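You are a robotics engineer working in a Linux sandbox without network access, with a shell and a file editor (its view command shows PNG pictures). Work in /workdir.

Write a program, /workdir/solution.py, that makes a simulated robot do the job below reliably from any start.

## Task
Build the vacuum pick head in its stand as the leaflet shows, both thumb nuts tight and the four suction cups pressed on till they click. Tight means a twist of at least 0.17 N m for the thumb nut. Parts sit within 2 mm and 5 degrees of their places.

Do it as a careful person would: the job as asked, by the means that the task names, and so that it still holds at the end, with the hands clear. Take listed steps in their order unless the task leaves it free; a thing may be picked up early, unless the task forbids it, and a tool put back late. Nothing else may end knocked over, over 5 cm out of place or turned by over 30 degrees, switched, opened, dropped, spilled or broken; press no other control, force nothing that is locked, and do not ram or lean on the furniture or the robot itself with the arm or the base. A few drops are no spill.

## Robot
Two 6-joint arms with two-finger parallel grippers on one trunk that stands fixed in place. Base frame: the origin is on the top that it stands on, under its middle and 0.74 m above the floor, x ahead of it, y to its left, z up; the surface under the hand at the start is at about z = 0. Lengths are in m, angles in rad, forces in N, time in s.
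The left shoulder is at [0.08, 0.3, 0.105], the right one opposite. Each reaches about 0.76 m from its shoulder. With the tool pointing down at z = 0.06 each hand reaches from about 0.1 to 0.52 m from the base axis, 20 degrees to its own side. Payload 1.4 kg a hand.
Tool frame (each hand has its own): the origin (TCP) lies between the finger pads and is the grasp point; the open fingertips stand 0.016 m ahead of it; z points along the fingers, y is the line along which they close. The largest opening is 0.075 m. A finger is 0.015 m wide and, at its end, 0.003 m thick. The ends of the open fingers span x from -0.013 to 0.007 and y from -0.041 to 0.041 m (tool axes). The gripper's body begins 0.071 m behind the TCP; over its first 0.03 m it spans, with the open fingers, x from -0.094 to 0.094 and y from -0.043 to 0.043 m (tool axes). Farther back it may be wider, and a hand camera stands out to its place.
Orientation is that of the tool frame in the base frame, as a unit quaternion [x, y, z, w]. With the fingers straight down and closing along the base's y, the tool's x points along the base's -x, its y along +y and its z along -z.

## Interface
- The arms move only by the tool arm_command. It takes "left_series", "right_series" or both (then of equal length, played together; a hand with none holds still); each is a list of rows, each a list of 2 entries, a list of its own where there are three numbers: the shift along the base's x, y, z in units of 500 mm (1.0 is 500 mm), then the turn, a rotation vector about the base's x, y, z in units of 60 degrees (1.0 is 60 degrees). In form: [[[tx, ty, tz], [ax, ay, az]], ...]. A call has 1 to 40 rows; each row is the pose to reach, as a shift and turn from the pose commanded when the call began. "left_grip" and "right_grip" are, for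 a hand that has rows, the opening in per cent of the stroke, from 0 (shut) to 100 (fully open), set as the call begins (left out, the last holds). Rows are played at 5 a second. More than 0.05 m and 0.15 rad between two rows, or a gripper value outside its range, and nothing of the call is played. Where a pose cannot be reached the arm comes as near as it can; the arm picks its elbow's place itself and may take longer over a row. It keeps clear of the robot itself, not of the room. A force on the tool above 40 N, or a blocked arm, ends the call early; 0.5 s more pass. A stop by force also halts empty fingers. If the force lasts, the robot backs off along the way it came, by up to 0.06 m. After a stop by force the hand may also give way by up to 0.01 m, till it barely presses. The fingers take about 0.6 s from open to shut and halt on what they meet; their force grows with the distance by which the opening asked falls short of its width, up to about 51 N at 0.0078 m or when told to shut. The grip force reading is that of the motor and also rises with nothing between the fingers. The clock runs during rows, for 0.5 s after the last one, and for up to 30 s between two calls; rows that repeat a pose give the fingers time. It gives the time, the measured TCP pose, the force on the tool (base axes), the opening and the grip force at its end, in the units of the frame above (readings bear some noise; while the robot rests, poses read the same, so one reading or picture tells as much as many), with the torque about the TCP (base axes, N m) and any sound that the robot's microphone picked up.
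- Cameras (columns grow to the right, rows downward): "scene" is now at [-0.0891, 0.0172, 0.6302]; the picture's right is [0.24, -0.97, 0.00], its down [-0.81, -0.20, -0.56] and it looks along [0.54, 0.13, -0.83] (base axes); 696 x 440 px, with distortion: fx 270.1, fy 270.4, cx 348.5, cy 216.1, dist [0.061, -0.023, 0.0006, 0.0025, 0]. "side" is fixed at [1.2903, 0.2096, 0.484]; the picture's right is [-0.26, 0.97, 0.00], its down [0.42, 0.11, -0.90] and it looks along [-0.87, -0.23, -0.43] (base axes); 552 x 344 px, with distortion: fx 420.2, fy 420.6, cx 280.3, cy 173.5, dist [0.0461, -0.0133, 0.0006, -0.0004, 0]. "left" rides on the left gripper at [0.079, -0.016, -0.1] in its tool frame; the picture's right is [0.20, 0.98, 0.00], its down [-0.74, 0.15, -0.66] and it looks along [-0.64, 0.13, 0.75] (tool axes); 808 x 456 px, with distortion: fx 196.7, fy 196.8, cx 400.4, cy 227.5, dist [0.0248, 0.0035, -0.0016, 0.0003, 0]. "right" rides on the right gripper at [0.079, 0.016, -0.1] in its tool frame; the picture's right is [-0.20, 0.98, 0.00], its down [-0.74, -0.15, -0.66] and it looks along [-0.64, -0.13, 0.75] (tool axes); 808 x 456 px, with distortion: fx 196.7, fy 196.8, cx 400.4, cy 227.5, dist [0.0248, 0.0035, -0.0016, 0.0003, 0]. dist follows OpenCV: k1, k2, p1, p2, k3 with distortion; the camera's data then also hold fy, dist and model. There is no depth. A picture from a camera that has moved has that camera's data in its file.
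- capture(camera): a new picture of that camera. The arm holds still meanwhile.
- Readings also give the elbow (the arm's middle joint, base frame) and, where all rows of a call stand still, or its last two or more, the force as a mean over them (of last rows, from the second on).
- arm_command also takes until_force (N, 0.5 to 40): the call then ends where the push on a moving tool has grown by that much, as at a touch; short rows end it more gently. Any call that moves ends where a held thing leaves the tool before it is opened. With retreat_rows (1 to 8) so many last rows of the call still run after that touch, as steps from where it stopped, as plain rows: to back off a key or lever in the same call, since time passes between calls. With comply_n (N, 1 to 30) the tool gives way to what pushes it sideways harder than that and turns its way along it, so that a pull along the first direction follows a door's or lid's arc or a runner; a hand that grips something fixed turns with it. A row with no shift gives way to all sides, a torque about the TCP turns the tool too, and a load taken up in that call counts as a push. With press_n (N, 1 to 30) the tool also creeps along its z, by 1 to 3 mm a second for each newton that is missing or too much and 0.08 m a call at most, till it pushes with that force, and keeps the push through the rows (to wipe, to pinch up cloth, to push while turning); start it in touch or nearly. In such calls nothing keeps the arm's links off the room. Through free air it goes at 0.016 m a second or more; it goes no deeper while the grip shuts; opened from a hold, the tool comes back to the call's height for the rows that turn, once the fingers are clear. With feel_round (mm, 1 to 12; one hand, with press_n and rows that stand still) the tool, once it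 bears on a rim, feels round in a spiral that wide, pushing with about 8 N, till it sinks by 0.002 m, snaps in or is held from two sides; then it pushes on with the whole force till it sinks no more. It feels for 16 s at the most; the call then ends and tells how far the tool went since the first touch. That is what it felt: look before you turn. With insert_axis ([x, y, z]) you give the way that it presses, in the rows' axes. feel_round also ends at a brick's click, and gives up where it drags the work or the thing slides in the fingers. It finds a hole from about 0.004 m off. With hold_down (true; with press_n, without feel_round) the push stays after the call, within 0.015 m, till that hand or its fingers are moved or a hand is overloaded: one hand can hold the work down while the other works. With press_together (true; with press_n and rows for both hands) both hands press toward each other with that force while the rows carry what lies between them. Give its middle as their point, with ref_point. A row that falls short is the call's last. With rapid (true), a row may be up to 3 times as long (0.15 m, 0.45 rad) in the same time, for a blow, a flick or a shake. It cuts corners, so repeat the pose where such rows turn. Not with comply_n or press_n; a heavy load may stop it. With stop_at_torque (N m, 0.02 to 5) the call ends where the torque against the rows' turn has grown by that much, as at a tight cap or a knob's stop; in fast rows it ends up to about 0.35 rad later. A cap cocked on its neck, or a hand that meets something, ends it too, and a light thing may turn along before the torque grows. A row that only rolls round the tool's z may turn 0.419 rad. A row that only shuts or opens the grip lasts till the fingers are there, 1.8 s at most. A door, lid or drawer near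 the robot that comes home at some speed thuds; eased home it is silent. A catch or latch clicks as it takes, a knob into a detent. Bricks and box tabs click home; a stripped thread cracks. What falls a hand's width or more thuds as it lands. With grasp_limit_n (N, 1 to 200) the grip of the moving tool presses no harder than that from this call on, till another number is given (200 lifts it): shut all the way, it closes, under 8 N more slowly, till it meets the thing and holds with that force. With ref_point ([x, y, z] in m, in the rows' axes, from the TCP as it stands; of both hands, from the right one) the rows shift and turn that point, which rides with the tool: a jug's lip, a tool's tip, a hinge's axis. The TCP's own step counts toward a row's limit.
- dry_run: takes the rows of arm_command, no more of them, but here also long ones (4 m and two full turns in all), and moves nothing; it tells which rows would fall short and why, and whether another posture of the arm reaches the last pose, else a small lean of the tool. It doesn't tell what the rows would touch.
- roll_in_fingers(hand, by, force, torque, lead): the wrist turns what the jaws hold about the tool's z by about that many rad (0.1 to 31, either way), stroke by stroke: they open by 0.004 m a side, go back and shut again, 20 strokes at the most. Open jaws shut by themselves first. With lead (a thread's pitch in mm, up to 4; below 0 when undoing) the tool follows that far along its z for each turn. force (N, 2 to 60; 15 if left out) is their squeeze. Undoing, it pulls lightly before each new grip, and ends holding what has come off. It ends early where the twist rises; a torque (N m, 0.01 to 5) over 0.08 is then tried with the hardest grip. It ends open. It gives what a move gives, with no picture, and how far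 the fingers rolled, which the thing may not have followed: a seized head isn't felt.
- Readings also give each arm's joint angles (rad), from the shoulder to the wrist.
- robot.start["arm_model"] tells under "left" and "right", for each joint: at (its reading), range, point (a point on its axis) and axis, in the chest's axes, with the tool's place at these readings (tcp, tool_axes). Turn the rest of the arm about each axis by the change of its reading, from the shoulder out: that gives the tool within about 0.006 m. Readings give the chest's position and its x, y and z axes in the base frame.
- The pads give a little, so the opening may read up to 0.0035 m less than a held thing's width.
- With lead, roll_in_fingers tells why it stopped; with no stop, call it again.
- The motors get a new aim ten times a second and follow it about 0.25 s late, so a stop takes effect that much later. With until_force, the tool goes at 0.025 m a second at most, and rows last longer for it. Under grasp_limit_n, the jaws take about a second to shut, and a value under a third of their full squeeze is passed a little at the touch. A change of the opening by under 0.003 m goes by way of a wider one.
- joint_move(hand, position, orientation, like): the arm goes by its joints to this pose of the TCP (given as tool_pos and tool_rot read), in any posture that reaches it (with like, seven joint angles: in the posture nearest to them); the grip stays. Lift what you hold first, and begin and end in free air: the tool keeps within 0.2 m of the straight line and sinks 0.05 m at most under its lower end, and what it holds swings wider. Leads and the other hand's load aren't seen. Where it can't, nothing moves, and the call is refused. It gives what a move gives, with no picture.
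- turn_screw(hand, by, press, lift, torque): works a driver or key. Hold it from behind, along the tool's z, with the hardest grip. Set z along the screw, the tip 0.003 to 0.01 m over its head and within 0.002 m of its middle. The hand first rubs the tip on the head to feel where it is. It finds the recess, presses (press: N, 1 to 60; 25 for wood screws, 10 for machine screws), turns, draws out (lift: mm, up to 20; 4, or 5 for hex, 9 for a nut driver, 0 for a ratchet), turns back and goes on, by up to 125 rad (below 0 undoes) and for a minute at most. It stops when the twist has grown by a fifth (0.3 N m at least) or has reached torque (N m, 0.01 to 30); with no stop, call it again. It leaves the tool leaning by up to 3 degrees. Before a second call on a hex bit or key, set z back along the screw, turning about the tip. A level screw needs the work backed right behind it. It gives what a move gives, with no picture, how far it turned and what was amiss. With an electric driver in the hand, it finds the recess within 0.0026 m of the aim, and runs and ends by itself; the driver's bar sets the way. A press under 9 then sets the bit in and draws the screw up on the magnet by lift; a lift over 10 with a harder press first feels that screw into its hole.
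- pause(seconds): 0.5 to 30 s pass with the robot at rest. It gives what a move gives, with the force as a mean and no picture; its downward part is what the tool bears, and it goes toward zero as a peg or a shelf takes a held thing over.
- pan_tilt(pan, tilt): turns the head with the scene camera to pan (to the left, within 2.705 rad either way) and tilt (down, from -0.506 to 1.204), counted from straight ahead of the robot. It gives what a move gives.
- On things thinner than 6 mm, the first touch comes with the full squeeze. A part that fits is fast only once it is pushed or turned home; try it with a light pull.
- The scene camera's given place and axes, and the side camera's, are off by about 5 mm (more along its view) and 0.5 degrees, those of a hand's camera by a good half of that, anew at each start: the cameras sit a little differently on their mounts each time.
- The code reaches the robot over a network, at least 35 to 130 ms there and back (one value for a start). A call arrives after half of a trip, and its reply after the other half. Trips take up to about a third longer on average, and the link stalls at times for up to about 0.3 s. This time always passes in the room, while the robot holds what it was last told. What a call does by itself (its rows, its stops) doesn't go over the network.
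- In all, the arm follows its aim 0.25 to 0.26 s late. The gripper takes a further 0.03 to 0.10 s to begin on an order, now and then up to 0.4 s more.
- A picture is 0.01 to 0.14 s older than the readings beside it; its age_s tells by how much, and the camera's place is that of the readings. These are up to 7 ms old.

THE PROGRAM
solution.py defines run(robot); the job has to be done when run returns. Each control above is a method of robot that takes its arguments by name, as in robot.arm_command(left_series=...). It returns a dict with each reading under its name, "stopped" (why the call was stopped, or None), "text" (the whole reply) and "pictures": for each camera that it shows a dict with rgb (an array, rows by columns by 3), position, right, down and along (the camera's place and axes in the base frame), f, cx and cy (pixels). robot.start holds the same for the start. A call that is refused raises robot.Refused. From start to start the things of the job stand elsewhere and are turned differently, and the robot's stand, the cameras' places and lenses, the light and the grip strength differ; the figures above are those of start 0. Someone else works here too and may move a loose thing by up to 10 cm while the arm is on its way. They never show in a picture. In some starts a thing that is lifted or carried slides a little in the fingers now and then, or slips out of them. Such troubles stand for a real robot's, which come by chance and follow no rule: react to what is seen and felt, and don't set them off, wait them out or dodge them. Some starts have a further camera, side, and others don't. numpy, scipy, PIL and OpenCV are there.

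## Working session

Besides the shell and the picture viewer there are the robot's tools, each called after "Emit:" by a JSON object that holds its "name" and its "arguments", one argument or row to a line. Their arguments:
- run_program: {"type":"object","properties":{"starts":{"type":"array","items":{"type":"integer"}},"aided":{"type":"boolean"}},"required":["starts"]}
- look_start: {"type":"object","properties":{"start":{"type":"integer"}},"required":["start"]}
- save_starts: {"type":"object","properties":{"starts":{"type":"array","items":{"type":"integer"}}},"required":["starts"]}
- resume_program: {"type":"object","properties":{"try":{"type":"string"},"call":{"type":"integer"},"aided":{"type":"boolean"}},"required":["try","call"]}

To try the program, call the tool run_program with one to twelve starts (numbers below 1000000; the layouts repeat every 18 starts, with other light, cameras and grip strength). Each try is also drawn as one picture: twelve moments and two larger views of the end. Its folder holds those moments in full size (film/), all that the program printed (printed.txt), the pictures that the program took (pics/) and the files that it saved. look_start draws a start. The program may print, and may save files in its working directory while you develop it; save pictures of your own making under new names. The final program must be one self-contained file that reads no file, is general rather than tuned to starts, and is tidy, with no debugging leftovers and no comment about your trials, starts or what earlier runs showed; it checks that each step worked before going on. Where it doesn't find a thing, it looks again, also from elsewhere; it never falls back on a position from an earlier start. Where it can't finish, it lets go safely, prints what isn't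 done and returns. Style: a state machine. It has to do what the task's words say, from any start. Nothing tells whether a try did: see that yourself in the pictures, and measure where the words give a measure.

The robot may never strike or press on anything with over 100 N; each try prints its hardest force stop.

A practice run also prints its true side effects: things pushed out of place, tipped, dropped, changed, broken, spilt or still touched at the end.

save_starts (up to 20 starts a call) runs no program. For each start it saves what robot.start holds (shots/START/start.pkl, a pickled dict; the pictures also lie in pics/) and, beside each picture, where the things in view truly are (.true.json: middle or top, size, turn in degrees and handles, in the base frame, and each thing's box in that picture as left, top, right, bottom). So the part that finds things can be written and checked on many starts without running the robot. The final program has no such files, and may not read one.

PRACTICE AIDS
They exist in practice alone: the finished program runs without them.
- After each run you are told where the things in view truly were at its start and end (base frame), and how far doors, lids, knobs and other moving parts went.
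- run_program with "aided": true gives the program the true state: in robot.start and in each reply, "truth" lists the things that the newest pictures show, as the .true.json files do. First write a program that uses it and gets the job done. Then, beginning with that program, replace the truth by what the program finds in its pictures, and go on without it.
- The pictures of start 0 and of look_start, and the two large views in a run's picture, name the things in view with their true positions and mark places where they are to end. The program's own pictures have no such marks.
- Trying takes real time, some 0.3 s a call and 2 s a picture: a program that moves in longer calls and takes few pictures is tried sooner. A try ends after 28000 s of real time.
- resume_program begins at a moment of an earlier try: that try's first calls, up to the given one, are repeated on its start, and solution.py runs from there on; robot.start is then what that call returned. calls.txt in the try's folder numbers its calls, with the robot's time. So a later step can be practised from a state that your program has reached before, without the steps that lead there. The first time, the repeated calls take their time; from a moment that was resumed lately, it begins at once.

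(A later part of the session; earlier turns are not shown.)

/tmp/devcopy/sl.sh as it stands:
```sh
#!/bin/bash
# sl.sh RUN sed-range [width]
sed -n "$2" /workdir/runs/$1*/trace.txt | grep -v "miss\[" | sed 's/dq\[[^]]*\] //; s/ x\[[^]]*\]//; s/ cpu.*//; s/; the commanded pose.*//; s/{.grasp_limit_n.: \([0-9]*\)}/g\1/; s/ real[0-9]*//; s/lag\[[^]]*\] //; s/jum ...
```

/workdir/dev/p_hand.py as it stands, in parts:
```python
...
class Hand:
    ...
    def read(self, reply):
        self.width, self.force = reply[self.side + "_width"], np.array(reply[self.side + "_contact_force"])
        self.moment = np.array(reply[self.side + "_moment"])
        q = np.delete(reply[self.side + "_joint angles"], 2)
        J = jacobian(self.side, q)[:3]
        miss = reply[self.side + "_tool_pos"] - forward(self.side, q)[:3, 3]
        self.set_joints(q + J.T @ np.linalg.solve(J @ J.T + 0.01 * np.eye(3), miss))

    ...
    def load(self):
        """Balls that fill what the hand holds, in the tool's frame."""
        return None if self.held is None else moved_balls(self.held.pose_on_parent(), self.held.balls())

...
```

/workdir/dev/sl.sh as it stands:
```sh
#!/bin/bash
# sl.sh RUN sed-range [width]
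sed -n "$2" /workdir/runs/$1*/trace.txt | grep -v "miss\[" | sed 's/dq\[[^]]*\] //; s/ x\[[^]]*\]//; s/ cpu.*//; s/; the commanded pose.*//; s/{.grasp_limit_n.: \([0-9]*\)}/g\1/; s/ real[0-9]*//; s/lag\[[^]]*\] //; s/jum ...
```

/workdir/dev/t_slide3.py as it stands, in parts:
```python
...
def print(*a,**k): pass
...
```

```bash
cd /workdir/dev; ./sl.sh 027_start208 '731,1100p' 190 | grep -v "^  #[0-9]* t\|LOOK" | sed 's/yaw[-0-9.]* //g; s/      //' | awk '/push/{printf "%s ",$4 $5; next}{print}' | cut -c1-170 | head -120
```

```text
=== take #367 t747
sees nut s0.73 at[376.0 204.5 0.0] true[370 206 8] tilt1 err[6.0 -1.5 0.0]
held nut s0.87 at[373.9 202.7 22.3] true[368 206 30] tilt1 err[6.0 -3.2 0.3]
=== bring #371 t752
held nut s0.76 at[611.6 49.4 103.7] true[608 56 111] tilt2 err[3.7 -6.7 0.7]
held nut s0.85 at[610.8 46.9 98.4] true[607 53 105] tilt2 err[3.8 -6.1 1.4]
=== insert #375 t763
nudge[-2.2 -1.5 1.2] -> [-1.4 -0.3 0.3] [0.0 0.3 0.1]
held nut s0.81 at[611.4 47.8 98.6] true[608 54 106] tilt2 err[3.5 -6.2 0.6]
nudge[-1.6 -0.5 2.4] -> [0.3 -0.1 0.3] [0.2 -0.2 0.1]
[7.2] [7.3] [6.4] [5.8] held nut s0.88 at[612.3 48.3 93.2] true[610 54 100] tilt2 err[2.2 -5.7 1.2]
  depth [7.]
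held nut s0.80 at[610.6 49.0 85.8] true[608 55 94] tilt0 err[2.8 -6.1 -0.2]
  spot [ 0.3 -0.3  0. ]
nudge[-2.8 1.0 -11.4] -> [-3.1 1.8 -10.0] [1.2 1.6 -0.2]
held nut s0.73 at[610.4 49.4 87.1] true[608 55 97] tilt1 err[2.7 -5.8 -1.9]
nudge[-3.0 1.3 -9.1] -> [2.4 -1.0 7.7] [-0.1 -0.4 0.3]
nudge[2.4 -1.0 7.7] -> [1.7 -0.6 2.8] [0.2 0.3 0.3]
nudge[1.7 -0.6 2.8] -> [-1.1 0.9 -1.2] [0.6 1.3 0.3]
held nut s0.79 at[611.9 48.3 96.5] true[610 54 105] tilt2 err[2.1 -5.8 -0.5]
nudge[-1.5 0.2 0.3] -> [-1.2 0.6 0.3] [0.6 1.3 0.4]
nudge[-1.2 0.6 0.3] -> [-1.0 0.6 0.5] [0.7 1.2 0.4]
nudge[-1.0 0.6 0.5] -> [-0.2 0.3 1.4] [0.6 1.1 0.4]
[7.3] [6.5] [5.6] [5.1] held nut s0.93 at[617.4 45.4 93.0] true[615 51 101] tilt4 err[2.3 -5.5 0.0]
  depth [6.9]
held nut s0.75 at[611.8 48.8 95.8] true[610 55 102] tilt2 err[1.5 -6.0 1.8]
  spot [0. 0. 0.]
nudge[-1.3 0.5 -1.4] -> [-0.1 0.4 -1.1] [-0.5 -1.6 0.4]
held nut s0.75 at[612.4 48.5 96.5] true[611 54 103] tilt2 err[1.1 -5.4 1.5]
[8.4] [8.6] [7.3] [7.5] [7.] held nut s0.77 at[614.7 46.9 94.3] true[614 53 101] tilt1 err[0.6 -5.9 1.3]
  depth [8.2]
held nut s0.75 at[614.4 48.3 99.6] true[613 54 106] tilt1 err[1.4 -5.7 1.6]
  spot [-1.1 -0.3  0. ]
nudge[2.4 0.3 2.5] -> [-1.9 0.6 -0.4] [0.3 1.1 -0.2]
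held nut s0.80 at[609.8 48.1 96.8] true[609 54 103] tilt2 err[1.0 -5.9 1.8]
nudge[-2.2 0.1 0.7] -> [-1.6 0.7 -2.5] [0.2 1.3 0.0]
nudge[-1.6 0.7 -2.5] -> [-1.7 0.8 -1.3] [0.2 1.1 -0.1]
nudge[-1.7 0.8 -1.3] -> [-0.3 0.3 -0.3] [0.1 0.7 -0.1]
[9.1] [8.4] [8.] held nut s0.77 at[615.3 47.5 94.4] true[614 53 101] tilt1 err[1.1 -5.4 1.4]
  depth [8.2]
held nut s0.79 at[612.8 46.8 99.9] true[612 53 107] tilt1 err[0.8 -6.2 0.9]
  spot [-0.8 -0.3  0. ]
nudge[0.6 -1.3 2.7] -> [0.5 -0.5 2.0] [0.2 -0.0 0.2]
held nut s0.68 at[612.7 47.3 98.7] true[611 53 104] tilt2 err[1.7 -5.7 2.7]
nudge[0.4 -0.8 2.5] -> [-1.0 0.1 -1.2] [0.7 0.5 -0.0]
nudge[-1.0 0.1 -1.2] -> [0.2 -0.2 -0.4] [0.7 0.2 -0.2]
[9.3] [8.6] [8.] held nut s0.79 at[614.3 45.3 94.4] true[613 51 101] tilt1 err[1.2 -5.6 1.4]
  depth [8.2]
held nut s0.80 at[611.2 48.2 98.0] true[610 54 105] tilt2 err[1.2 -5.9 1.0]
  spot [0.  1.1 0. ]
nudge[-1.9 -1.3 0.9] -> [-0.5 0.3 -0.1] [0.5 -0.0 0.6]
held nut s0.79 at[612.6 49.7 97.1] true[612 55 104] tilt2 err[0.6 -5.4 1.1]
[9.4] [7.7] [7.5] [7.2] [6.4] held nut s0.81 at[617.5 46.6 94.2] true[617 52 101] tilt1 err[0.3 -5.3 1.2]
  depth [8.1]
held nut s0.80 at[611.6 50.7 97.3] true[611 56 104] tilt2 err[0.6 -5.3 1.3]
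  spot [-1.6  0.3  0. ]
nudge[0.2 2.1 0.2] -> [0.4 1.0 0.6] [0.0 0.3 -0.0]
held nut s0.82 at[611.6 48.8 98.0] true[611 54 105] tilt2 err[0.7 -5.2 1.0]
[8.8] [7.6] [8.9] [7.2] [8.] [6.4] [7.4] held nut s0.80 at[614.1 47.2 94.4] true[614 53 101] tilt1 err[0.1 -5.7 1.4]
  depth [8.2]
held nut s0.85 at[612.3 49.1 98.1] true[612 55 105] tilt2 err[0.4 -5.9 1.1]
  spot [-1.9  0.3  0. ]
nudge[1.2 0.6 0.9] -> [-2.8 0.7 -0.5] [0.3 1.4 0.0]
held nut s0.83 at[608.3 48.7 97.2] true[608 54 104] tilt3 err[0.5 -5.3 1.2]
nudge[-2.9 0.1 1.1] -> [-1.8 0.6 -3.2] [0.5 1.5 -0.2]
nudge[-1.8 0.6 -3.2] -> [-1.8 1.0 -2.3] [0.7 1.2 -0.5]
nudge[-1.8 1.0 -2.3] -> [-1.7 0.9 -2.2] [0.7 1.2 -0.5]
held nut s0.83 at[609.5 49.0 93.4] true[609 54 100] tilt3 err[0.7 -5.0 1.4]
nudge[-1.6 0.5 -2.7] -> [-1.6 0.5 -2.5] [0.4 1.3 -0.1]
nudge[-1.6 0.5 -2.5] -> [-1.2 0.3 -2.0] [0.4 1.3 -0.1]
nudge[-1.2 0.3 -2.0] -> [1.5 -0.7 0.0] [0.2 0.4 -0.3]
held nut s0.82 at[613.1 47.7 96.4] true[613 53 103] tilt2 err[0.1 -5.3 1.4]
nudge[2.0 -0.8 0.3] -> [-0.5 0.5 -1.3] [0.6 1.0 -0.1]
[8.6] [7.6] [6.9] held nut s0.78 at[614.1 47.4 94.4] true[614 53 101] tilt1 err[-0.0 -5.5 1.4]
  depth [8.3]
held nut s0.80 at[609.5 48.0 96.7] true[609 54 103] tilt2 err[0.5 -6.0 1.7]
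  spot [-1.9  0.   0. ]
insert: the nut doesn't go into its seat
=== recover #471 t865
held nut s0.82 at[608.7 47.7 121.1] true[608 54 128] tilt2 err[0.8 -6.3 1.1]
=== bring #473 t868
held nut s0.68 at[613.8 48.7 109.1] true[612 54 116] tilt2 err[1.8 -5.3 1.1]
held nut s0.64 at[616.4 46.6 105.3] true[614 51 112] tilt1 err[2.3 -4.2 1.3]
=== insert #477 t875
nudge[3.0 -1.6 8.1] -> [-0.3 0.3 -1.8] [-0.0 0.2 -0.3]
held nut s0.74 at[613.9 48.3 95.0] true[612 53 102] tilt2 err[1.9 -4.7 1.0]
[7.7] [7.9] [7.] [6.6] held nut s0.67 at[617.5 47.3 93.7] true[615 52 101] tilt1 err[2.4 -4.7 0.7]
  depth [7.6]
held nut s0.72 at[612.4 48.9 99.6] true[610 54 107] tilt2 err[2.5 -5.2 0.6]
  spot [0. 0. 0.]
nudge[-0.9 0.5 2.5] -> [3.4 -1.5 5.0] [-0.2 -0.7 0.1]
held nut s0.65 at[617.2 46.5 102.6] true[614 52 110] tilt1 err[3.1 -5.4 0.6]
nudge[3.9 -1.9 6.4] -> [2.2 -0.8 0.6] [0.2 -0.1 -0.2]
nudge[2.2 -0.8 0.6] -> [1.3 -0.5 -0.1] [0.3 0.1 -0.2]
nudge[1.3 -0.5 -0.1] -> [-0.3 -0.1 -1.2] [0.4 0.7 -0.1]
held nut s0.67 at[613.0 48.0 95.0] true[610 53 102] tilt2 err[3.1 -5.1 1.0]
[7.8] [7.2] [6.8] [5.7] [6.7] held nut s0.70 at[614.7 47.2 93.8] true[612 52 101] tilt1 err[2.7 -4.7 0.8]
  depth [7.6]
held nut s0.64 at[612.4 49.7 98.8] true[609 55 106] tilt2 err[3.4 -5.3 0.8]
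  spot [ 0.6 -1.4  0. ]
nudge[-1.5 2.6 1.7] -> [-1.6 1.8 -4.1] [0.6 0.9 -0.1]
held nut s0.69 at[612.7 48.7 93.5] true[610 54 101] tilt3 err[2.8 -5.4 0.5]
nudge[-1.1 1.6 -2.7] -> [-1.2 -0.5 -1.0] [-0.1 0.6 -0.5]
nudge[-1.2 -0.5 -1.0] -> [0.0 -0.6 -0.1] [-0.1 0.2 -0.4]
[8.] [7.8] [5.9] [7.1] [6.] [5.9] held nut s0.75 at[617.8 46.1 93.4] true[615 51 101] tilt1 err[2.6 -4.8 0.4]
  depth [7.2]
held nut s0.66 at[612.7 47.4 95.6] true[610 53 103] tilt2 err[2.8 -5.7 0.6]
  spot [-0.8 -0.8  0. ]
nudge[0.3 -0.3 -1.5] -> [-1.2 0.0 -1.8] [0.5 1.2 -0.2]
held nut s0.67 at[611.7 47.5 95.2] true[609 53 103] tilt3 err[2.8 -5.6 0.2]
[7.7] [6.4] [7.2] [6.] [5.9] [4.9] held nut s0.76 at[615.8 46.1 93.2] true[613 51 101] tilt0 err[2.7 -4.9 0.2]
  depth [7.1]
held nut s0.69 at[610.9 48.8 92.9] true[608 54 101] tilt2 err[3.0 -5.2 -0.1]
  spot [-0.8  0.8  0. ]
nudge[-1.5 -0.5 -4.2] -> [0.9 0.6 -2.4] [0.6 0.1 0.3]
held nut s0.70 at[613.7 49.6 94.1] true[611 55 102] tilt1 err[2.8 -5.5 0.1]
nudge[1.3 0.2 -2.0] -> [0.3 0.3 -2.2] [0.7 0.5 0.3]
[0.2] [0.1] [-1.3] [-1.2] held nut s0.71 at[611.4 49.6 86.5] true[608 55 94] tilt0 err[3.4 -5.3 0.5]
  depth [0.4]
=== release #532 t942
```

```bash
cd /workdir/dev; cat > t_ins.py <<'EOF'
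import re,sys,glob
for d in sorted(glob.glob(f'/workdir/runs/{sys.argv[1]}*')):
    try: L=open(d+'/trace.txt').read().split('\n')
    except: continue
    out=[];kind='';n=0;ins=False
    for l in L:
        if l.startswith('carry'): kind=l.split()[1][:2]+'p'+re.search(r'\] (-?\d+)',l).group(1)
        if l.startswith('=== '):
            if ins: out.append(f'{kind}:{n}')
            ins=l.startswith('=== insert');n=1
        if l.startswith('  spot'): n+=1
    print(d[-3:],' '.join(out))
EOF
python3 t_ins.py 027; grep "held nut" ../runs/027_start208/trace.txt | sed -n '22,60p' | sed 's/.* x\[/x[/; s/true.*err/err/' | cut -c1-70 | awk 'NR%3==0'; grep -n "^screw\|^bring\|^===" ../runs/027_start208/trace.txt | sed -n 62,76p
```

```text
198 bap62:1 stp45:1 stp40:1 stp40:1 stp30:1 plp50:1 nup25:1 nup45:3 cup45:1 cup45:1 cup40:1 cup35:1
199 bap59:1 stp45:1 stp45:1 stp35:1 stp40:1 plp53:1 nup20:1 nup45:1 cup45:1 cup40:1 cup40:1 cup35:1
200 bap50:1 stp20:4 stp20:1 stp15:1 stp15:1 plp53:1 nup10:1 nup-20:1
205 bap25:1 stp10:1 stp20:1 stp25:1 stp30:1 plp35:1 nup-20:1 nup-15:1 cup30:1 cup10:1 cup10:1 cup10:1
206 bap35:4 stp20:1 stp20:1 stp20:1 stp25:1 plp25:1 nup0:1 nup15:1 cup10:1 cup10:1 cup10:1 cup10:1
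207 bap10:1 stp25:1 stp25:1 stp20:3 stp15:1 plp10:1 nup10:1 nup-25:1 cup25:1 cup20:1 cup15:1 cup10:1
208 bap62:1 stp45:1 stp45:1 stp45:1 stp35:1 plp56:1 nup30:4 nup50:9 nup50:5
209 bap59:1 stp40:1 stp35:1 stp30:1 stp15:1 plp50:1 nup10:1 nup40:2 cup35:5 cup30:1 cup25:2 cup20:1
210 bap35:1 stp25:1 stp35:1 stp35:1 stp25:1 plp25:1 nup10:1 nup15:1 cup20:1 cup20:1 cup15:1 cup15:1
212 bap10:1 stp30:1 stp25:1 stp20:1 stp15:1 plp5:1 nup-20:2 nup45:2 cup25:1 cup20:1 cup15:1 cup10:1
214 bap65:1 stp35:1 stp35:1 stp35:1 stp30:1 plp40:1 nup10:1 nup40:1 cup35:1 cup30:1 cup25:1 cup25:1
x[-2.8 0.7 -1.7 11.8 23.7 -0.8] err[2.3 -5.5 0.0]
x[-3.8 0.7 -0.2 -2.2 -35.8 -1.9] err[0.6 -5.9 1.3]
x[-3.8 0.7 -0.2 -6.8 -39.4 -1.8] err[1.1 -5.4 1.4]
x[-3.7 0.7 -0.2 -9.2 -41.8 -1.9] err[1.2 -5.6 1.4]
x[-4.2 0.7 -0.2 -12.1 -43.2 -2.0] err[0.3 -5.3 1.2]
x[-4.3 0.8 -0.1 -13.4 -41.9 -2.1] err[0.1 -5.7 1.4]
x[-4.3 0.8 -0.2 -15.5 -41.8 -2.3] err[0.7 -5.0 1.4]
x[-4.2 0.8 -0.2 -16.9 -40.9 -2.4] err[0.5 -6.0 1.7]
x[-3.3 0.7 -0.4 -10.7 -43.7 -2.2] err[2.3 -4.2 1.3]
x[-2.9 0.6 -0.5 -7.8 -40.9 -1.7] err[2.5 -5.2 0.6]
x[-2.4 0.5 -0.5 -6.9 -43.3 -1.5] err[2.7 -4.7 0.8]
x[-2.1 0.5 -0.9 -6.4 -38.7 -1.0] err[2.6 -4.8 0.4]
x[-2.2 0.5 -1.0 -6.7 -27.8 -0.6] err[2.7 -4.9 0.2]
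961:=== bring #473 t868 real1994
969:=== insert #477 t875 real2011
1089:=== release #532 t942 real2224
1098:=== choose #537 t947 real2250
1099:=== reach_nut #537 t947 real2250
1108:=== screw #541 t953 real2262
1255:screw: stopped in row 3 (left hand): the held thing left the tool; the commanded pose is now the measured one
1256:=== recover #636 t1168 real2848
1257:=== withdraw #637 t1169 real2851
1261:=== survey #640 t1173 real2860
1264:=== choose #642 t1182 real2872
1265:=== reach_nut #642 t1182 real2872
1276:=== screw #648 t1200 real2896
1537:screw: the fingers don't hold the part as they should
1538:=== recover #816 t1510 real3784
```

```bash
cd /workdir/dev; ./sl.sh 027_start208 '1098,1256p' 190 | grep -v "LOOK\|nudge" | sed 's/yaw[-0-9.]* //g; s/      //; s/ l n/ n/' | cut -c1-110 | sed -n '1,40p;85,130p'
```

```text
=== choose #537 t947
=== reach_nut #537 t947
strokes left 50 -19 -59 -19
  #538 t950 n8 p[606.3 51.7 128.6] F[10 -4 2] w34.4
sees nut s0.88 at[613.1 48.2 87.0] true[608 55 94] tilt0 err[5.1 -6.8 1.0]
  #540 t953 n4 p[605.3 51.4 111.9] F[10 -4 3] w34.4
sees nut s0.71 at[612.8 48.3 87.1] true[608 55 94] tilt0 err[4.8 -6.7 1.1]
=== screw #541 t953
  #542 t956 n6 p[605.2 49.9 112.7] F[10 -5 2] w34.4 g200
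  #543 t958 n3 p[605.4 50.1 110.4] F[2 -1 0] w22.6 g20
  #544 t960 n8 p[610.0 55.1 110.1] F[-10 2 -0] w22.6 
   stroke True 39 8.35 20
  #545 t963 n11 p[605.3 51.2 107.8] F[6 -1 2] w33.8 g200
  #546 t964 n2 p[606.5 51.4 108.2] F[8 -2 0] w33.8
  #547 t965 n2 p[605.9 50.8 110.1] F[10 -4 2] w33.8
  #548 t967 n3 p[606.0 50.6 109.9] F[12 -5 2] w22.7 g20
  #549 t970 n8 p[610.6 54.7 109.0] F[-13 2 0] w22.7 
   stroke True 40 8.21 20
  #550 t973 n11 p[605.0 50.8 107.1] F[6 -2 2] w33.6 g200
  #551 t974 n2 p[606.4 51.1 108.3] F[6 -2 0] w33.6
  #552 t975 n2 p[606.1 51.0 108.5] F[6 -3 -1] w33.6
  #553 t977 n3 p[607.4 50.4 110.6] F[9 -4 -0] w23.0 g20
  #554 t981 n8 p[610.7 53.2 109.5] F[-9 1 -1] w23.0 
   stroke True 39 8.08 20
  #555 t984 n11 p[605.6 52.5 105.0] F[8 -2 2] w34.0 g200
  #556 t985 n2 p[606.4 51.2 107.8] F[5 -1 -1] w34.0
  #557 t986 n2 p[605.9 50.1 109.1] F[7 -3 0] w34.0
  #558 t988 n3 p[606.1 50.4 110.4] F[6 -3 0] w23.1 g20
  #559 t990 n8 p[610.5 54.1 109.1] F[-11 2 -0] w23.1 
   stroke True 39 7.94 20
  #560 t993 n11 p[605.0 50.8 109.8] F[5 -1 2] w33.9 g200
  #561 t995 n3 p[606.1 51.0 109.7] F[8 -2 3] w22.6 g20
  #562 t999 n8 p[610.1 54.3 108.9] F[-7 2 -0] w22.6 
   stroke True 40 7.81 20
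  #563 t1002 n11 p[606.1 50.8 110.7] F[4 -2 1] w33.8 g200
  #564 t1004 n3 p[606.7 51.1 108.6] F[4 -0 3] w22.8 g20
  #565 t1007 n8 p[610.5 53.9 107.7] F[-7 1 -0] w22.9 
   stroke True 40 7.67 20
  #566 t1010 n11 p[606.7 51.4 106.6] F[6 -2 3] w34.0 g200
  #567 t1011 n2 p[606.7 50.5 106.2] F[10 -4 0] w34.0
  #604 t1093 n2 p[606.4 50.2 105.9] F[10 -4 1] w33.7
  #605 t1094 n2 p[606.4 50.2 109.5] F[7 -2 1] w33.7
  #606 t1096 n3 p[607.0 51.1 109.7] F[8 -3 0] w22.7 g20
  #607 t1100 n8 p[610.9 53.0 108.8] F[-11 2 -0] w22.6 
   stroke True 40 5.8 20
  #608 t1103 n11 p[606.5 50.9 107.1] F[2 -0 2] w33.8 g200
  #609 t1105 n3 p[607.5 50.8 107.2] F[2 2 3] w22.9 g20
  #610 t1109 n8 p[610.8 53.1 107.0] F[-11 2 -1] w22.9 
   stroke True 40 5.66 20
sees nut s0.90 at[613.8 48.2 84.0] true[608 55 92] tilt0 err[5.8 -6.8 -0.0]
  #612 t1112 n11 p[606.9 50.8 108.8] F[1 -1 4] w34.0 g200
  #613 t1114 n3 p[607.1 50.9 106.2] F[2 -0 4] w22.6 g20
  #614 t1118 n8 p[611.0 53.5 106.0] F[-8 1 -3] w22.6 
   stroke True 40 5.2 20
  #615 t1121 n11 p[606.8 50.4 105.2] F[2 -1 3] w33.8 g200
  #616 t1122 n2 p[607.1 50.8 105.3] F[7 -2 1] w33.8
  #617 t1123 n2 p[607.2 50.7 105.5] F[2 -1 -1] w33.8
  #618 t1125 n3 p[607.5 50.9 105.9] F[6 -2 0] w23.2 g20
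  #619 t1129 n8 p[610.9 53.5 105.0] F[-2 0 -1] w22.7 
   stroke True 40 5.06 20
  #620 t1131 n11 p[607.5 50.4 106.1] F[1 -0 2] w33.6 g200
  #621 t1133 n3 p[608.3 50.6 105.1] F[2 0 4] w22.9 g20
  #622 t1136 n8 p[611.2 53.1 104.8] F[-8 1 -2] w22.9 
   stroke True 40 4.92 20
  #623 t1139 n11 p[607.7 50.6 103.9] F[3 -1 3] w34.3 g200
  #624 t1140 n2 p[604.7 51.2 101.4] F[5 -2 -1] w34.3
  #625 t1141 n2 p[606.0 50.7 106.7] F[7 -2 1] w34.3
  #626 t1143 n3 p[606.1 51.0 106.9] F[8 -3 -0] w22.8 g20
  #627 t1147 n8 p[610.9 53.9 105.8] F[-13 3 0] w22.8 
   stroke True 40 4.79 20
  #628 t1150 n11 p[603.1 44.7 104.8] F[2 -1 4] w33.7 g200
  #629 t1151 n2 p[606.9 51.3 105.3] F[6 -2 0] w33.7
  #630 t1152 n2 p[606.9 51.4 105.4] F[6 -3 -1] w33.7
  #631 t1154 n3 p[606.9 51.1 105.8] F[6 -3 1] w23.2 g20
  #632 t1157 n8 p[611.0 53.9 105.0] F[-13 2 0] w23.2 
   stroke True 40 4.65 20
  #633 t1160 n11 p[597.6 45.6 100.7] F[2 -1 6] w34.2 g200
  #634 t1161 n2 p[597.9 46.0 101.6] F[1 -1 -1] w34.2
  #635 t1162 n2 p[597.9 46.0 101.7] F[6 -3 2] w34.2
  #636 arm_command !! stopped in row 3 (left hand): the held thing left the tool
screw: stopped in row 3 (left hand): the held thing left the tool
=== recover #636 t1168
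```

```bash
cd /workdir/dev; sed -n '1228,1256p' ../runs/027_start208/trace.txt | cut -c1-170; ./sl.sh 027_start208 '1262,1545p' 190 | grep "sees\|strokes\|^screw\|===" | sed 's/yaw[-0-9.]* //g; s/      //; s/ l n/ n/' | cut -c1-110; ./sl.sh 027_start208 '1500,1545p'
```

```text
   stroke True 40 5.06 20
  #620 t1131 l n11 p[607.5 50.4 106.1] dq[134 -196 375 -320 612 588] lag[5 8 31 -30 13 13] F[1 -0 2] w33.6 {'grasp_limit_n': 200}
  #621 t1133 l n3 p[608.3 50.6 105.1] dq[1 -0 7 -10 6 2] lag[4 8 24 -20 7 11] F[2 0 4] w22.9 {'grasp_limit_n': 20}
  #622 t1136 l n8 p[611.2 53.1 104.8] dq[-135 175 -335 290 -617 -584] lag[-7 33 -40 43 -16 -21] F[-8 1 -2] w22.9 {'stop_at_torque': 0.13}
   stroke True 40 4.92 20
  #623 t1139 l n11 p[607.7 50.6 103.9] dq[135 -177 343 -296 618 584] lag[3 13 18 -16 5 11] F[3 -1 3] w34.3 {'grasp_limit_n': 200}
  #624 t1140 l n2 p[604.7 51.2 101.4] dq[-1 -3 8 8 -8 2] lag[3 -32 6 11 -10 7] F[5 -2 -1] w34.3
      nudge[0.8 0.0 -4.3] -> [-2.4 0.7 -6.9] [0.4 0.8 0.2]
  #625 t1141 l n2 p[606.0 50.7 106.7] dq[-0 -8 1 -9 -0 -9] lag[3 -30 5 -19 -9 -12] F[7 -2 1] w34.3
      nudge[-2.4 0.7 -6.9] -> [-0.9 0.0 -1.4] [0.2 0.0 0.0]
  #626 t1143 l n3 p[606.1 51.0 106.9] dq[0 -1 0 -0 1 -7] lag[3 -30 4 -18 -10 -5] F[8 -3 -0] w22.8 {'grasp_limit_n': 20}
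  #627 t1147 l n8 p[610.9 53.9 105.8] dq[-136 196 -373 318 -614 -581] lag[-6 24 -19 22 -13 -12] F[-13 3 0] w22.8 {'stop_at_torque': 0.13}
   stroke True 40 4.79 20
  #628 t1150 l n11 p[603.1 44.7 104.8] dq[140 -185 354 -297 590 590] lag[-1 14 26 -33 33 15] F[2 -1 4] w33.7 {'grasp_limit_n': 200}
  #629 t1151 l n2 p[606.9 51.3 105.3] dq[-3 -2 7 -12 47 7] lag[1 -29 9 -15 11 9] F[6 -2 0] w33.7
      nudge[-4.1 -6.2 -3.3] -> [0.0 0.9 -2.8] [0.8 0.0 0.8]
  #630 t1152 l n2 p[606.9 51.4 105.4] dq[-0 -0 -0 -0 -6 -12] lag[0 -33 9 -15 -14 -3] F[6 -3 -1] w33.7
      nudge[0.0 0.9 -2.8] -> [0.1 1.0 -2.6] [1.1 -0.1 0.5]
  #631 t1154 l n3 p[606.9 51.1 105.8] dq[-2 -1 -0 0 -5 -0] lag[2 -32 9 -15 -9 -3] F[6 -3 1] w23.2 {'grasp_limit_n': 20}
  #632 t1157 l n8 p[611.0 53.9 105.0] dq[-137 188 -356 303 -631 -576] lag[-6 24 -22 27 -11 -14] F[-13 2 0] w23.2 {'stop_at_torque': 0.13}
   stroke True 40 4.65 20
  #633 t1160 l n11 p[597.6 45.6 100.7] dq[138 -188 354 -268 573 588] lag[0 18 23 -58 58 9] F[2 -1 6] w34.2 {'grasp_limit_n': 200}
  #634 t1161 l n2 p[597.9 46.0 101.6] dq[1 -1 -0 -0 7 -0] lag[-1 -31 15 -54 65 7] F[1 -1 -1] w34.2
      nudge[-10.1 -5.4 -7.5] -> [-9.7 -5.0 -6.5] [-0.5 2.6 -1.7]
  #635 t1162 l n2 p[597.9 46.0 101.7] dq[3 -1 2 -2 10 0] lag[-3 -23 14 -60 65 7] F[6 -3 2] w34.2
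      nudge[-9.7 -5.0 -6.5] -> [-9.7 -4.9 -6.4] [-0.2 2.4 -1.4]
  #636 arm_command !! stopped in row 3 (left hand): the held thing left the tool; the commanded pose is now the measured one ['stopped in row 3 (left hand): the held thin
screw: stopped in row 3 (left hand): the held thing left the tool; the commanded pose is now the measured one
=== recover #636 t1168 real2848
=== choose #642 t1182
=== reach_nut #642 t1182
strokes left 55 -49 -64 -49
sees nut s0.81 at[613.9 48.2 83.4] true[608 55 91] tilt0 err[5.9 -6.8 0.4]
sees nut s0.73 at[613.9 48.3 83.4] true[608 55 91] tilt0 err[5.9 -6.7 0.4]
=== screw #648 t1200
sees nut s0.81 at[613.9 48.2 82.4] true[608 55 90] tilt0 err[5.9 -6.8 0.4]
screw: the fingers don't hold the part as they should
=== recover #816 t1510
=== withdraw #816 t1510
=== survey #819 t1514
  #793 t1467 l n3 p[607.3 54.6 106.0] F[11 -3 1] w23.0 g20
  #794 t1469 l n5 p[609.8 55.9 105.1] F[-14 2 -1] w23.0 
   stroke True 14 3.15 20
  #795 t1471 l n8 p[610.4 53.2 102.1] F[2 0 2] w34.0 g200
  #796 t1472 l n2 p[608.8 54.9 100.1] F[1 1 -2] w34.0
      nudge[1.9 -1.3 -3.8] -> [0.1 0.5 -5.9] [0.5 0.7 0.3]
  #797 t1474 l n2 p[607.5 55.1 99.8] F[4 -1 -2] w34.0
      nudge[0.1 0.5 -5.9] -> [-1.2 0.7 -6.3] [0.5 1.0 0.3]
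  #798 t1476 l n3 p[607.2 54.9 100.8] F[6 -1 1] w22.7 g20
  #799 t1478 l n5 p[609.7 56.2 100.2] F[-13 2 0] w22.7 
   stroke True 15 3.1 20
  #800 t1481 l n8 p[609.1 52.7 103.5] F[3 1 3] w33.6 g200
  #801 t1482 l n2 p[608.0 54.9 102.8] F[4 -1 -2] w33.6
      nudge[0.6 -1.9 -2.3] -> [-0.6 0.5 -3.1] [0.5 0.3 0.0]
  #802 t1483 l n2 p[607.9 55.8 103.5] F[6 -2 0] w33.6
      nudge[-0.6 0.5 -3.1] -> [-0.8 1.2 -2.3] [-0.1 0.5 -0.4]
  #803 t1485 l n3 p[608.2 55.3 104.5] F[6 -2 0] w23.2 g20
  #804 t1488 l n5 p[610.0 56.0 103.8] F[-13 2 -0] w23.1 
   stroke True 14 3.05 20
  #805 t1490 l n8 p[607.6 55.9 96.9] F[2 -1 3] w33.9 g200
  #806 t1491 l n2 p[606.8 54.3 103.1] F[6 -1 -0] w33.9
      nudge[-1.0 1.5 -9.0] -> [-1.7 -0.3 -2.6] [-0.3 0.1 -0.1]
  #807 t1492 l n2 p[609.8 53.8 107.6] F[10 -3 0] w33.9
      nudge[-1.7 -0.3 -2.6] -> [1.5 -1.0 2.0] [-1.1 -0.9 -0.4]
  #808 t1494 l n3 p[610.0 53.9 108.0] F[6 -3 -0] w22.2 g20
  #809 t1496 l n5 p[611.2 53.8 107.3] F[-12 1 0] w22.7 
   stroke True 14 3.0 20
  #810 t1498 l n8 p[607.9 52.9 105.9] F[1 1 3] w34.8 g200
  #811 t1500 l n3 p[608.4 53.0 101.8] F[-0 2 3] w23.0 g20
  #812 t1503 l n5 p[610.4 54.5 101.6] F[-13 1 -4] w23.0 
   stroke True 15 2.95 20
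  #813 t1505 l n8 p[609.1 55.6 102.3] F[2 -0 2] w33.6 g200
  #814 t1506 l n2 p[608.1 55.3 100.9] F[8 -2 -0] w33.6
      nudge[0.5 1.1 -3.5] -> [-0.6 0.8 -4.9] [0.1 0.8 -0.1]
  #815 t1507 l n2 p[609.1 54.3 109.3] F[12 -3 2] w33.6
      nudge[-0.6 0.8 -4.9] -> [0.7 -0.3 3.7] [-0.4 -0.3 -0.3]
  #816 t1510 l n3 p[609.2 52.9 112.4] F[9 -3 0] w0.0 g20
screw: the fingers don't hold the part as they should
=== recover #816 t1510
=== withdraw #816 t1510
  #817 t1511 l n1 p[609.2 52.9 112.5] F[9 -3 -0] w0.0
  #818 t1512 l n2 p[609.1 52.8 112.5] F[10 -2 1] w34.0 g200
  #819 t1514 l n7 p[609.1 52.4 147.9] F[-11 2 -4] w34.0
=== survey #819 t1514
  #821 t1524 l n35 p[-2.3 607.0 201.0] F[-1 4 3] w34.0
  board 1.84 [0.231 0.03 ] 6
```

```bash
cd /workdir/dev; n=$(grep -n "^screw:" ../runs/027_start209/trace.txt | cut -d: -f1); sed -n "$((n-12)),$((n+1))p" ../runs/027_start209/trace.txt | cut -c1-150; grep strokes ../runs/027_start209/trace.txt; n=$(grep -n "^bring:" ../runs/027_start212/trace.txt | cut -d: -f1); ./sl.sh 027_start212 "$((n-14)),$((n+45))p" 170 | grep -v nudge
```

```text
      nudge[-0.2 2.4 3.1] -> [0.8 0.4 1.8] [-0.3 0.2 -0.1]
  #351 t760 l n5 p[549.4 98.1 111.9] dq[4 -15 101 -85 12 3] lag[6 -28 10 -16 14 11] F[10 -3 3] w33.9
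      miss[-0.0 -0.3 0.1] [-0.1 0.0 0.1]
  #352 LOOK l True sup0.78 z2.1 jump[-0.1 0.5 -1.4][0.1 0.2 0.0] pl0.7 st0.9 st0.9 st1.0 ba0.8 nu0.9 cpu0.6
      sees nut s0.87 at[553.6 97.0 86.3] up[-0.0 0.2] yaw179.1 x[0.0 0.2 0.5 -0.0 0.2 0.0] true[558 105 94] yaw161.0 tilt0 err[-4.5 -7.9 0.3]
=== screw #352 t760 real1773
  #353 t763 l n11 p[554.5 91.3 121.1] dq[84 176 -351 319 400 697] lag[4 -13 5 14 13 10] F[11 -6 5] w33.9 {'grasp_limit_n': 200}
  #354 t764 l n2 p[554.1 91.8 119.3] dq[0 2 2 1 3 -5] lag[3 39 3 42 16 -12] F[-2 1 3] w34.2
      nudge[5.6 -4.4 10.3] -> [5.2 -3.8 8.4] [-0.9 -2.1 0.1]
  #355 t765 l n2 p[554.2 92.2 119.0] dq[1 1 0 0 4 -0] lag[2 44 3 46 14 -9] F[-9 6 1] w34.2
      nudge[5.2 -3.8 8.4] -> [5.3 -3.4 8.1] [-0.7 -2.2 0.2]
  #356 t768 l n3 p[553.1 96.8 118.3] dq[2 3 -1 12 26 -9] lag[1 41 4 34 -12 0] F[-3 2 3] w0.0 {'grasp_limit_n': 20}
screw: the fingers don't hold the part as they should
=== recover #356 t768 real1787
strokes left 10 53 -117 -2
strokes left 35 23 -67 -17
strokes left 40 -17 -77 -62
strokes left 10 53 -117 -2
  #113 LOOK r True sup0.80 z1.9  bo1.0 cu0.8 bl0.9 st0.8 st0.7
      sees stem s0.80 at[358.9 -179.7 20.0] yaw105.6 true[359 -174 36] yaw-74.0 tilt0 err[-0.1 -5.7 -0.5]
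=== take #113 t244
  #114 t247 r n4 p[356.5 -179.9 49.5] F[1 0 5] w11.0 g30
  #115 LOOK r True sup0.79 z1.8  bo1.0 cu0.8 bl0.9 st0.6 st0.8
      sees stem s0.55 at[359.1 -179.8 20.0] yaw105.6 true[358 -173 36] yaw-74.0 tilt0 err[1.1 -6.8 -0.5]
  #116 t250 r n7 p[355.7 -180.5 83.9] F[-0 -0 -5] w11.0
  #117 LOOK r True sup0.78 z1.7  cu0.7 bl0.9 st0.7 st0.8
      held stem s0.67 at[356.6 -179.9 54.5] yaw105.6 true[357 -174 69] yaw-74.0 tilt1 err[0.2 -5.7 1.0]
=== bring #117 t250
  #118 t258 r n20 p[196.4 48.4 136.8] F[-1 -5 -2] w11.0
  #119 LOOK r False sup0.74 z1.9  st0.6 st0.5 st0.5 ba0.7
      held stem s0.49 at[196.2 51.6 107.6] yaw162.2 true[193 55 123] yaw-17.0 tilt2 err[3.3 -3.4 0.1]
bring: the stem isn't where it was thought to be
=== recover #119 t258
  #120 t267 r n8 p[195.9 49.0 176.7] F[-3 -6 -6] w11.0
  #121 LOOK r True sup0.74 z3.2  st0.7 st0.6 st0.6
      held stem s0.64 at[196.8 52.8 146.8] yaw162.2 true[193 55 163] yaw-17.0 tilt1 err[3.9 -2.5 -0.7]
=== bring #121 t267
  #122 t276 r n15 p[195.4 50.6 138.7] F[1 -1 2] w11.0
  #123 LOOK r True sup0.75 z5.5  st0.8 st0.8 st0.6 ba0.9
      held stem s0.60 at[198.0 51.0 110.0] yaw101.6 true[195 55 125] yaw-78.0 tilt0 err[3.2 -4.0 0.5]
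  #124 t288 r n5 p[194.5 48.3 116.2] F[4 7 2] w11.0
  #125 LOOK r True sup0.77 z3.4  st0.6 st0.8 st0.7 st0.6 ba0.9
      held stem s0.62 at[197.5 48.8 85.7] yaw101.7 true[194 53 101] yaw-78.0 tilt1 err[3.6 -4.0 0.2]
=== insert #125 t288
  #126 t297 r n2 p[194.7 48.6 115.8] F[0 4 0] w11.0
  #127 LOOK r True sup0.76 z3.2  st0.6 st0.9 st0.7 st0.7 ba0.9
      held stem s0.65 at[198.0 49.1 85.6] yaw101.9 true[194 54 101] yaw-78.0 tilt1 err[4.1 -4.7 0.1]
  #128 t304 r n2 p[193.9 48.3 111.5] F[3 8 1] w11.0
   push 0 0.0 [14.1]
  #129 t305 r n2 p[194.3 49.0 107.1] F[3 8 2] w11.0
   push 0 0.0 [9.7]
  #130 t306 r n2 p[194.1 49.2 103.5] F[1 -0 3] w11.0
   push 0 0.0 [6.1]
  #131 t307 r n2 p[194.1 49.0 99.6] F[2 7 3] w11.0
   push 0 0.0 [2.2]
  #132 t308 r n2 p[194.4 49.1 96.6] F[-0 -1 4] w11.0
   push 0 0.0 [-0.8]
  #133 t309 r n2 p[194.4 49.1 96.9] F[1 5 6] w11.0
   push 0 0.0 [-0.5]
  #134 t310 r n2 p[194.3 48.9 96.9] F[1 6 6] w11.0
   push 2 0.0 [-0.5]
  #135 LOOK r True sup0.77 z4.7  st0.6 st0.8 st0.8 st0.6 ba0.9
      held stem s0.56 at[196.9 49.5 65.3] yaw101.9 true[194 54 83] yaw-78.0 tilt1 err[3.2 -4.4 -2.2]
  depth [-2.]
=== release #135 t310
  #136 t312 r n1 p[194.1 49.3 97.5] F[-0 -3 1] w11.0
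  #137 t314 r n2 p[193.9 48.3 96.3] F[1 3 3] w22.9 g200
  #138 LOOK r True sup0.76 z2.4  st0.6 st0.7 st0.7 st0.8 ba0.9
      sees stem s0.76 at[199.2 49.8 66.0] yaw89.4 true[194 54 83] yaw-78.0 tilt0 err[5.1 -4.2 -1.5]
  #139 t317 r n8 p[194.4 48.2 136.7] F[-2 -7 -3] w22.9
  #140 LOOK r True sup0.76 z2.2  st0.8 st0.7 st0.6 ba0.9
      sees stem s0.63 at[199.1 49.9 66.1] yaw89.4 true[194 54 83] yaw-78.0 tilt0 err[4.8 -4.1 -1.4]
seated stem [  0.414  -1.237  -1.146 -19.263  -2.704  -0.071]
=== choose #140 t317
carry stem right 1.64 [ 0.  0. 15.] 15 0.1 True Carry 1.6
```

```bash
cd /workdir/dev; cat > t_tight.py <<'EOF'
import re,sys,glob,pickle,numpy as np
for d in sorted(glob.glob(f'/workdir/runs/{sys.argv[1]}*')):
    try: L=pickle.load(open(d+'/log.pkl','rb'));TR=open(d+'/trace.txt').read()
    except: continue
    T=[l for l in TR.split('\n') if l.startswith(('   stroke','nut at'))]
    ang=[int(l.split()[2]) for l in T if l.endswith(' 42')]
    out=[];k=0;last=-9
    for n,name,a,r in L:
        if a.get('stop_at_torque')==0.26:
            side='left' if 'left_series' in a else 'right'
            m=re.search(r'torque grew[^;\n]*',r['text'])
            if n-last>7: out.append('|')
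            last=n
            out.append(f"{ang[k] if k<len(ang) else '?'}{'S' if m else ''}:{r[side+'_moment'][2]:.2f}");k+=1
            if m: txt=m.group(0)
    print(d[-3:],' '.join(out),[l[7:] for l in T if l.startswith('nut at')])
print(txt)
EOF
python3 t_tight.py 027
```

```text
198 | 39:0.09 40:0.22 18S:-0.10 18S:0.03 | 59:0.22 42S:-0.13 6S:-0.02 ['0.67', '0.43', '0.37']
199 | 40:0.17 39:0.13 39:0.17 40:0.12 36S:-0.05 6S:-0.01 | 59:0.18 37S:-0.04 20S:0.02 ['0.87', '0.49', '0.54']
200  ['0.63']
205 | 60:0.08 60:0.11 60:0.11 29S:-0.16 3S:-0.14 | 59:0.20 26S:0.03 3S:-0.08 ['0.82', '-0.02', '0.51']
206 | 60:0.11 60:0.13 59:0.18 8S:-0.03 1S:-0.17 | 59:0.18 59:0.26 4S:-0.13 5S:-0.12 ['0.84', '0.02', '0.78']
207 | 59:0.12 59:0.08 59:0.10 60:0.05 59:0.09 59:0.29 21S:-0.15 2S:-0.19 | 59:0.21 52S:-0.17 2S:-0.16 ['0.84', '0.1', '0.86']
208  ['0.7']
209 | 59:0.15 60:0.10 59:0.13 30S:-0.11 59:0.28 3S:0.08 3S:-0.10 | 40S:-0.08 2S:-0.20 ['0.65', '0.09', '0.62']
210 | 60:0.12 60:0.08 47S:-0.02 22S:0.04 | 58:0.32 3S:-0.18 3S:-0.14 ['0.64', '0.15', '0.46']
212 | 60:0.08 29S:-0.05 2S:-0.10 | 59:0.17 59:0.20 58:0.32 1S:-0.19 2S:-0.20 ['0.75', '0.32', '-0.03']
214 | 60:0.14 60:0.10 38S:-0.07 2S:-0.15 | 59:0.24 58:0.32 11S:-0.08 11S:-0.17 ['0.75', '0.39', '0.14']
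torque grew by the amount asked
```

```bash
cd /workdir/dev; cat t_slides.py; python3 t_slides.py 027; grep -l -i "crack" ../runs/027*/trace.txt; grep -h -i "heard\|thud" ../runs/027*/trace.txt | sed 's/.*!!//' | sort | uniq -c | sort -rn | head
```

```text
import re,glob,sys
for f in sorted(glob.glob(f'/workdir/runs/{sys.argv[1]}*/trace.txt')):
    out=[];seen=False;n=0;state=''
    for l in open(f):
        if l.startswith('=== '): state=l.split()[1]
        if l.startswith('=== take'): seen=False;n+=1
        m=re.search(r'held (\w+) s([\d.]+) .* x\[([^]]*)\](.*err\[([^]]*)\])?',l)
        if m and not seen:
            x=[float(a) for a in m.group(3).split()];e=[float(a) for a in m.group(5).split()] if m.group(5) else [0,0,0]
            if abs(x[2]-e[2])>3.5: seen=True;out.append(f'{m.group(1)}@{state}:{x[2]:.0f}/{e[2]:.0f}')
        if l.startswith('=== miss'): out.append('MISS')
    if n: print(f.split('/')[-2],n,' '.join(out))
027_start198 12 
027_start199 12 plate@bring:-11/-5
027_start200 8 stem@take:-13/2
027_start205 12 
027_start206 12 
027_start207 12 
027_start208 8 
027_start209 12 stem@take:-13/-0 stem@take:-16/1 plate@bring:-3/2
027_start210 12 cup@bring:0/16 cup@bring:-0/17 cup@insert:-1/12
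027_start212 12 
027_start214 12 
     36  None ['heard: snap']
```

```bash
cd /workdir/dev; grep "held cup" ../runs/027_start210/trace.txt | sed 's/up\[[^]]*\] yaw[-0-9.]* //' | cut -c1-140 | sed -n 6,16p; grep "held plate\|sees plate\|depth" ../runs/027_start199/trace.txt | sed 's/      //' | cut -c1-190 | sed -n 10,30p; grep "held plate" ../runs/027_start209/trace.txt | sed 's/      //' | cut -c1-190
```

```text
      held cup s0.96 at[231.0 34.4 34.1] x[0.1 0.2 0.1 17.5 -2.1 0.1] true[211 26 45] yaw-133.0 tilt1 err[20.1 8.2 0.1]
      held cup s0.76 at[426.6 292.0 131.8] x[0.0 0.1 0.0 25.2 -2.3 0.1] true[412 278 142] yaw-57.0 tilt1 err[14.6 14.1 0.8]
      held cup s0.79 at[425.6 293.1 119.1] x[0.1 0.2 0.1 27.6 -2.1 0.2] true[433 299 114] yaw-65.0 tilt0 err[-7.4 -5.9 16.1]
      held cup s0.83 at[426.1 289.3 116.2] x[0.1 0.2 0.1 29.4 -2.2 0.2] true[433 299 114] yaw-65.0 tilt0 err[-6.8 -9.5 13.2]
      held cup s0.79 at[426.1 290.6 103.6] x[0.2 0.3 0.1 32.9 -2.6 0.4] true[433 299 114] yaw-65.0 tilt0 err[-6.9 -8.4 0.6]
      held cup s0.85 at[264.5 73.1 33.1] x[0.2 -0.7 -0.4 11.6 5.7 0.2] true[245 63 44] yaw-132.0 tilt0 err[19.7 10.0 0.1]
      held cup s0.85 at[403.6 270.2 132.2] x[0.2 -0.7 -0.5 21.2 9.8 0.2] true[388 256 143] yaw-79.0 tilt1 err[15.6 14.3 0.2]
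      held cup s0.85 at[403.7 270.8 120.2] x[0.2 -0.5 -0.4 25.1 10.9 0.3] true[411 277 114] yaw-57.0 tilt0 err[-7.4 -6.2 17.2]
      held cup s0.92 at[403.7 267.4 116.2] x[0.2 -0.5 -0.5 27.4 12.6 0.4] true[411 277 114] yaw-57.0 tilt0 err[-7.2 -9.4 13.2]
      held cup s0.89 at[403.6 268.5 103.5] x[0.2 -0.4 -0.5 29.6 14.5 0.6] true[411 277 114] yaw-57.0 tilt0 err[-7.4 -8.4 0.5]
      held cup s0.87 at[297.8 112.3 33.8] x[0.1 -0.5 -0.5 13.8 2.2 0.2] true[278 101 45] yaw-133.0 tilt0 err[20.0 11.2 -0.2]
sees plate s0.93 at[769.5 181.8 14.0] up[0.0 0.0] yaw1.5 x[3.1 1.9 0.0 0.0 0.0 32.2] true[781 175 18] yaw-179.0 tilt0 err[-11.5 6.8 0.0]
sees plate s0.96 at[769.2 181.5 14.0] up[0.0 0.0] yaw1.4 x[3.6 2.1 0.0 0.0 0.0 37.9] true[781 175 18] yaw-179.0 tilt0 err[-11.8 6.5 0.0]
sees plate s0.97 at[769.1 181.7 14.0] up[0.0 0.0] yaw1.4 x[3.6 2.1 0.0 0.0 0.0 38.9] true[781 175 18] yaw-179.0 tilt0 err[-11.9 6.7 0.0]
sees plate s0.73 at[769.1 181.8 14.0] up[0.0 0.0] yaw1.4 x[3.5 2.1 0.0 0.0 0.0 38.6] true[781 175 18] yaw-179.0 tilt0 err[-11.9 6.8 0.0]
sees plate s0.75 at[769.1 181.8 14.0] up[0.0 0.0] yaw1.4 x[3.4 2.1 0.0 0.0 0.0 38.8] true[781 175 18] yaw-179.0 tilt0 err[-11.9 6.8 0.0]
sees plate s0.78 at[769.1 181.8 14.0] up[0.0 0.0] yaw1.4 x[3.4 2.1 0.0 0.0 0.0 38.4] true[782 175 18] yaw-179.0 tilt0 err[-12.9 6.8 0.0]
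held plate s0.76 at[755.4 184.9 34.0] up[1.3 -0.5] yaw1.5 x[-0.6 0.1 -0.0 -2.7 -0.5 2.8] true[770 178 36] yaw-179.0 tilt1 err[-14.5 6.9 2.0]
held plate s0.78 at[755.2 184.9 49.0] up[1.1 -0.6] yaw1.5 x[-0.8 0.2 -0.1 -3.9 -0.0 3.8] true[769 178 51] yaw-179.0 tilt1 err[-13.7 6.8 2.0]
held plate s0.93 at[515.9 75.7 134.2] up[3.9 -1.3] yaw-22.2 x[-2.1 0.6 -8.1 -2.2 80.3 10.4] true[529 71 145] yaw157.0 tilt0 err[-12.8 4.6 -6.8]
held plate s1.00 at[507.0 58.5 124.8] up[3.2 0.4] yaw0.8 x[-3.5 1.0 -10.8 -3.3 136.1 16.2] true[521 54 134] yaw180.0 tilt0 err[-13.8 4.6 -5.2]
held plate s0.98 at[507.0 57.9 116.7] up[0.5 0.4] yaw0.2 x[-3.8 0.9 -10.8 -4.4 136.4 15.7] true[521 53 127] yaw179.0 tilt3 err[-14.0 4.9 -6.3]
held plate s1.00 at[506.7 59.0 116.6] up[0.3 0.1] yaw0.4 x[-3.9 0.9 -10.8 -4.3 136.7 15.4] true[521 54 126] yaw179.0 tilt3 err[-14.2 5.0 -5.4]
held plate s0.82 at[507.0 59.0 67.4] up[1.4 -0.2] yaw0.6 x[-4.2 0.9 -12.2 -2.9 171.4 15.8] true[521 55 77] yaw180.0 tilt2 err[-13.9 4.0 -5.6]
  depth [-1.4 -4.4]
sees plate s0.98 at[508.1 58.6 70.4] up[0.6 -0.0] yaw0.4 x[0.7 -0.4 0.1 7.2 11.7 -0.8] true[521 55 75] yaw180.0 tilt0 err[-12.9 3.6 -0.6]
sees plate s0.87 at[507.9 58.7 71.1] up[0.2 -0.1] yaw0.3 x[0.4 -0.2 0.7 7.4 5.1 -1.1] true[521 55 75] yaw180.0 tilt0 err[-13.1 3.7 0.1]
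  depth [1.6]
  depth [1.2]
  depth [1.]
  depth [1.2]
  depth [0.9]
held plate s0.74 at[680.9 190.5 40.3] up[0.5 0.3] yaw146.9 x[0.6 0.1 0.3 1.4 1.8 0.8] true[686 202 43] yaw148.0 tilt0 err[-5.1 -11.5 1.3]
held plate s0.84 at[469.6 115.1 139.6] up[5.2 -0.0] yaw156.4 x[2.2 0.1 -2.6 27.5 -85.9 12.1] true[477 123 142] yaw157.0 tilt5 err[-7.0 -7.9 1.5]
held plate s0.85 at[462.9 95.3 125.7] up[0.6 0.6] yaw178.8 x[2.3 0.2 -3.1 33.3 -88.7 11.1] true[471 104 129] yaw179.0 tilt1 err[-8.0 -8.7 0.7]
held plate s0.86 at[462.9 96.6 119.1] up[0.1 0.3] yaw179.2 x[2.3 0.2 -3.1 34.3 -88.7 11.2] true[471 105 122] yaw180.0 tilt2 err[-8.1 -8.4 1.1]
held plate s0.87 at[463.7 97.1 115.4] up[0.3 -0.2] yaw179.3 x[2.3 0.2 -3.1 34.8 -88.6 11.3] true[472 106 119] yaw180.0 tilt2 err[-8.2 -8.9 0.4]
held plate s0.82 at[464.7 95.6 70.4] up[0.6 -1.3] yaw178.4 x[1.1 0.7 -4.7 18.2 -111.2 -4.3] true[471 105 75] yaw180.0 tilt2 err[-6.3 -9.5 -0.6]
```

```bash
cd /workdir/dev; grep -B1 "held plate" ../runs/027_start199/trace.txt | grep LOOK | cut -c1-150; python3 - <<'EOF'
import cv2,numpy as np,re
L=open('/workdir/runs/027_start199/trace.txt').read().split('\n')
ns=[int(re.search(r'#(\d+)',L[i-1]).group(1)) for i,l in enumerate(L) if 'held plate' in l]
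ims=[cv2.imread(f'/workdir/runs/027_start199/ov{n:04d}.jpg')[40:560,200:840] for n in ns[1:5]]
cv2.imwrite('/tmp/a.png',np.vstack([np.hstack(ims[:2]),np.hstack(ims[2:])]))
EOF
```

```text
  #208 LOOK l True sup0.75 z4.3 jump[-1.6 1.6 -1.4][0.6 0.4 0.1] pl0.8 pl0.8 cpu1.2
  #210 LOOK l True sup0.78 z1.9 jump[-0.3 0.7 0.1][0.2 0.1 -0.0] pl0.8 pl0.8 cpu1.2
  #212 LOOK l True sup0.82 z3.2 jump[0.1 -0.5 0.7][0.0 -0.1 0.0] pl0.9 st0.8 st0.8 st0.8 ba0.9 cpu4.0
  #214 LOOK l True sup0.83 z2.6 jump[0.4 -1.1 1.7][-0.3 -0.2 0.0] pl1.0 st0.8 st0.5 st0.8 ba0.9 cpu2.2
  #216 LOOK l True sup0.82 z2.1 jump[-0.2 -0.6 -0.4][0.0 0.0 -0.0] pl1.0 st0.7 st0.6 st0.6 ba0.9 cpu0.6
  #218 LOOK l True sup0.83 z1.3 jump[0.2 -0.0 0.6][0.2 -0.1 0.1] pl1.0 st0.8 st0.6 st0.6 ba0.9 cpu0.9
  #229 LOOK l True sup0.80 z4.3 jump[0.2 -1.1 2.8][0.0 -0.2 -0.0] st0.7 pl0.8 st0.9 ba0.9 cpu0.4
```

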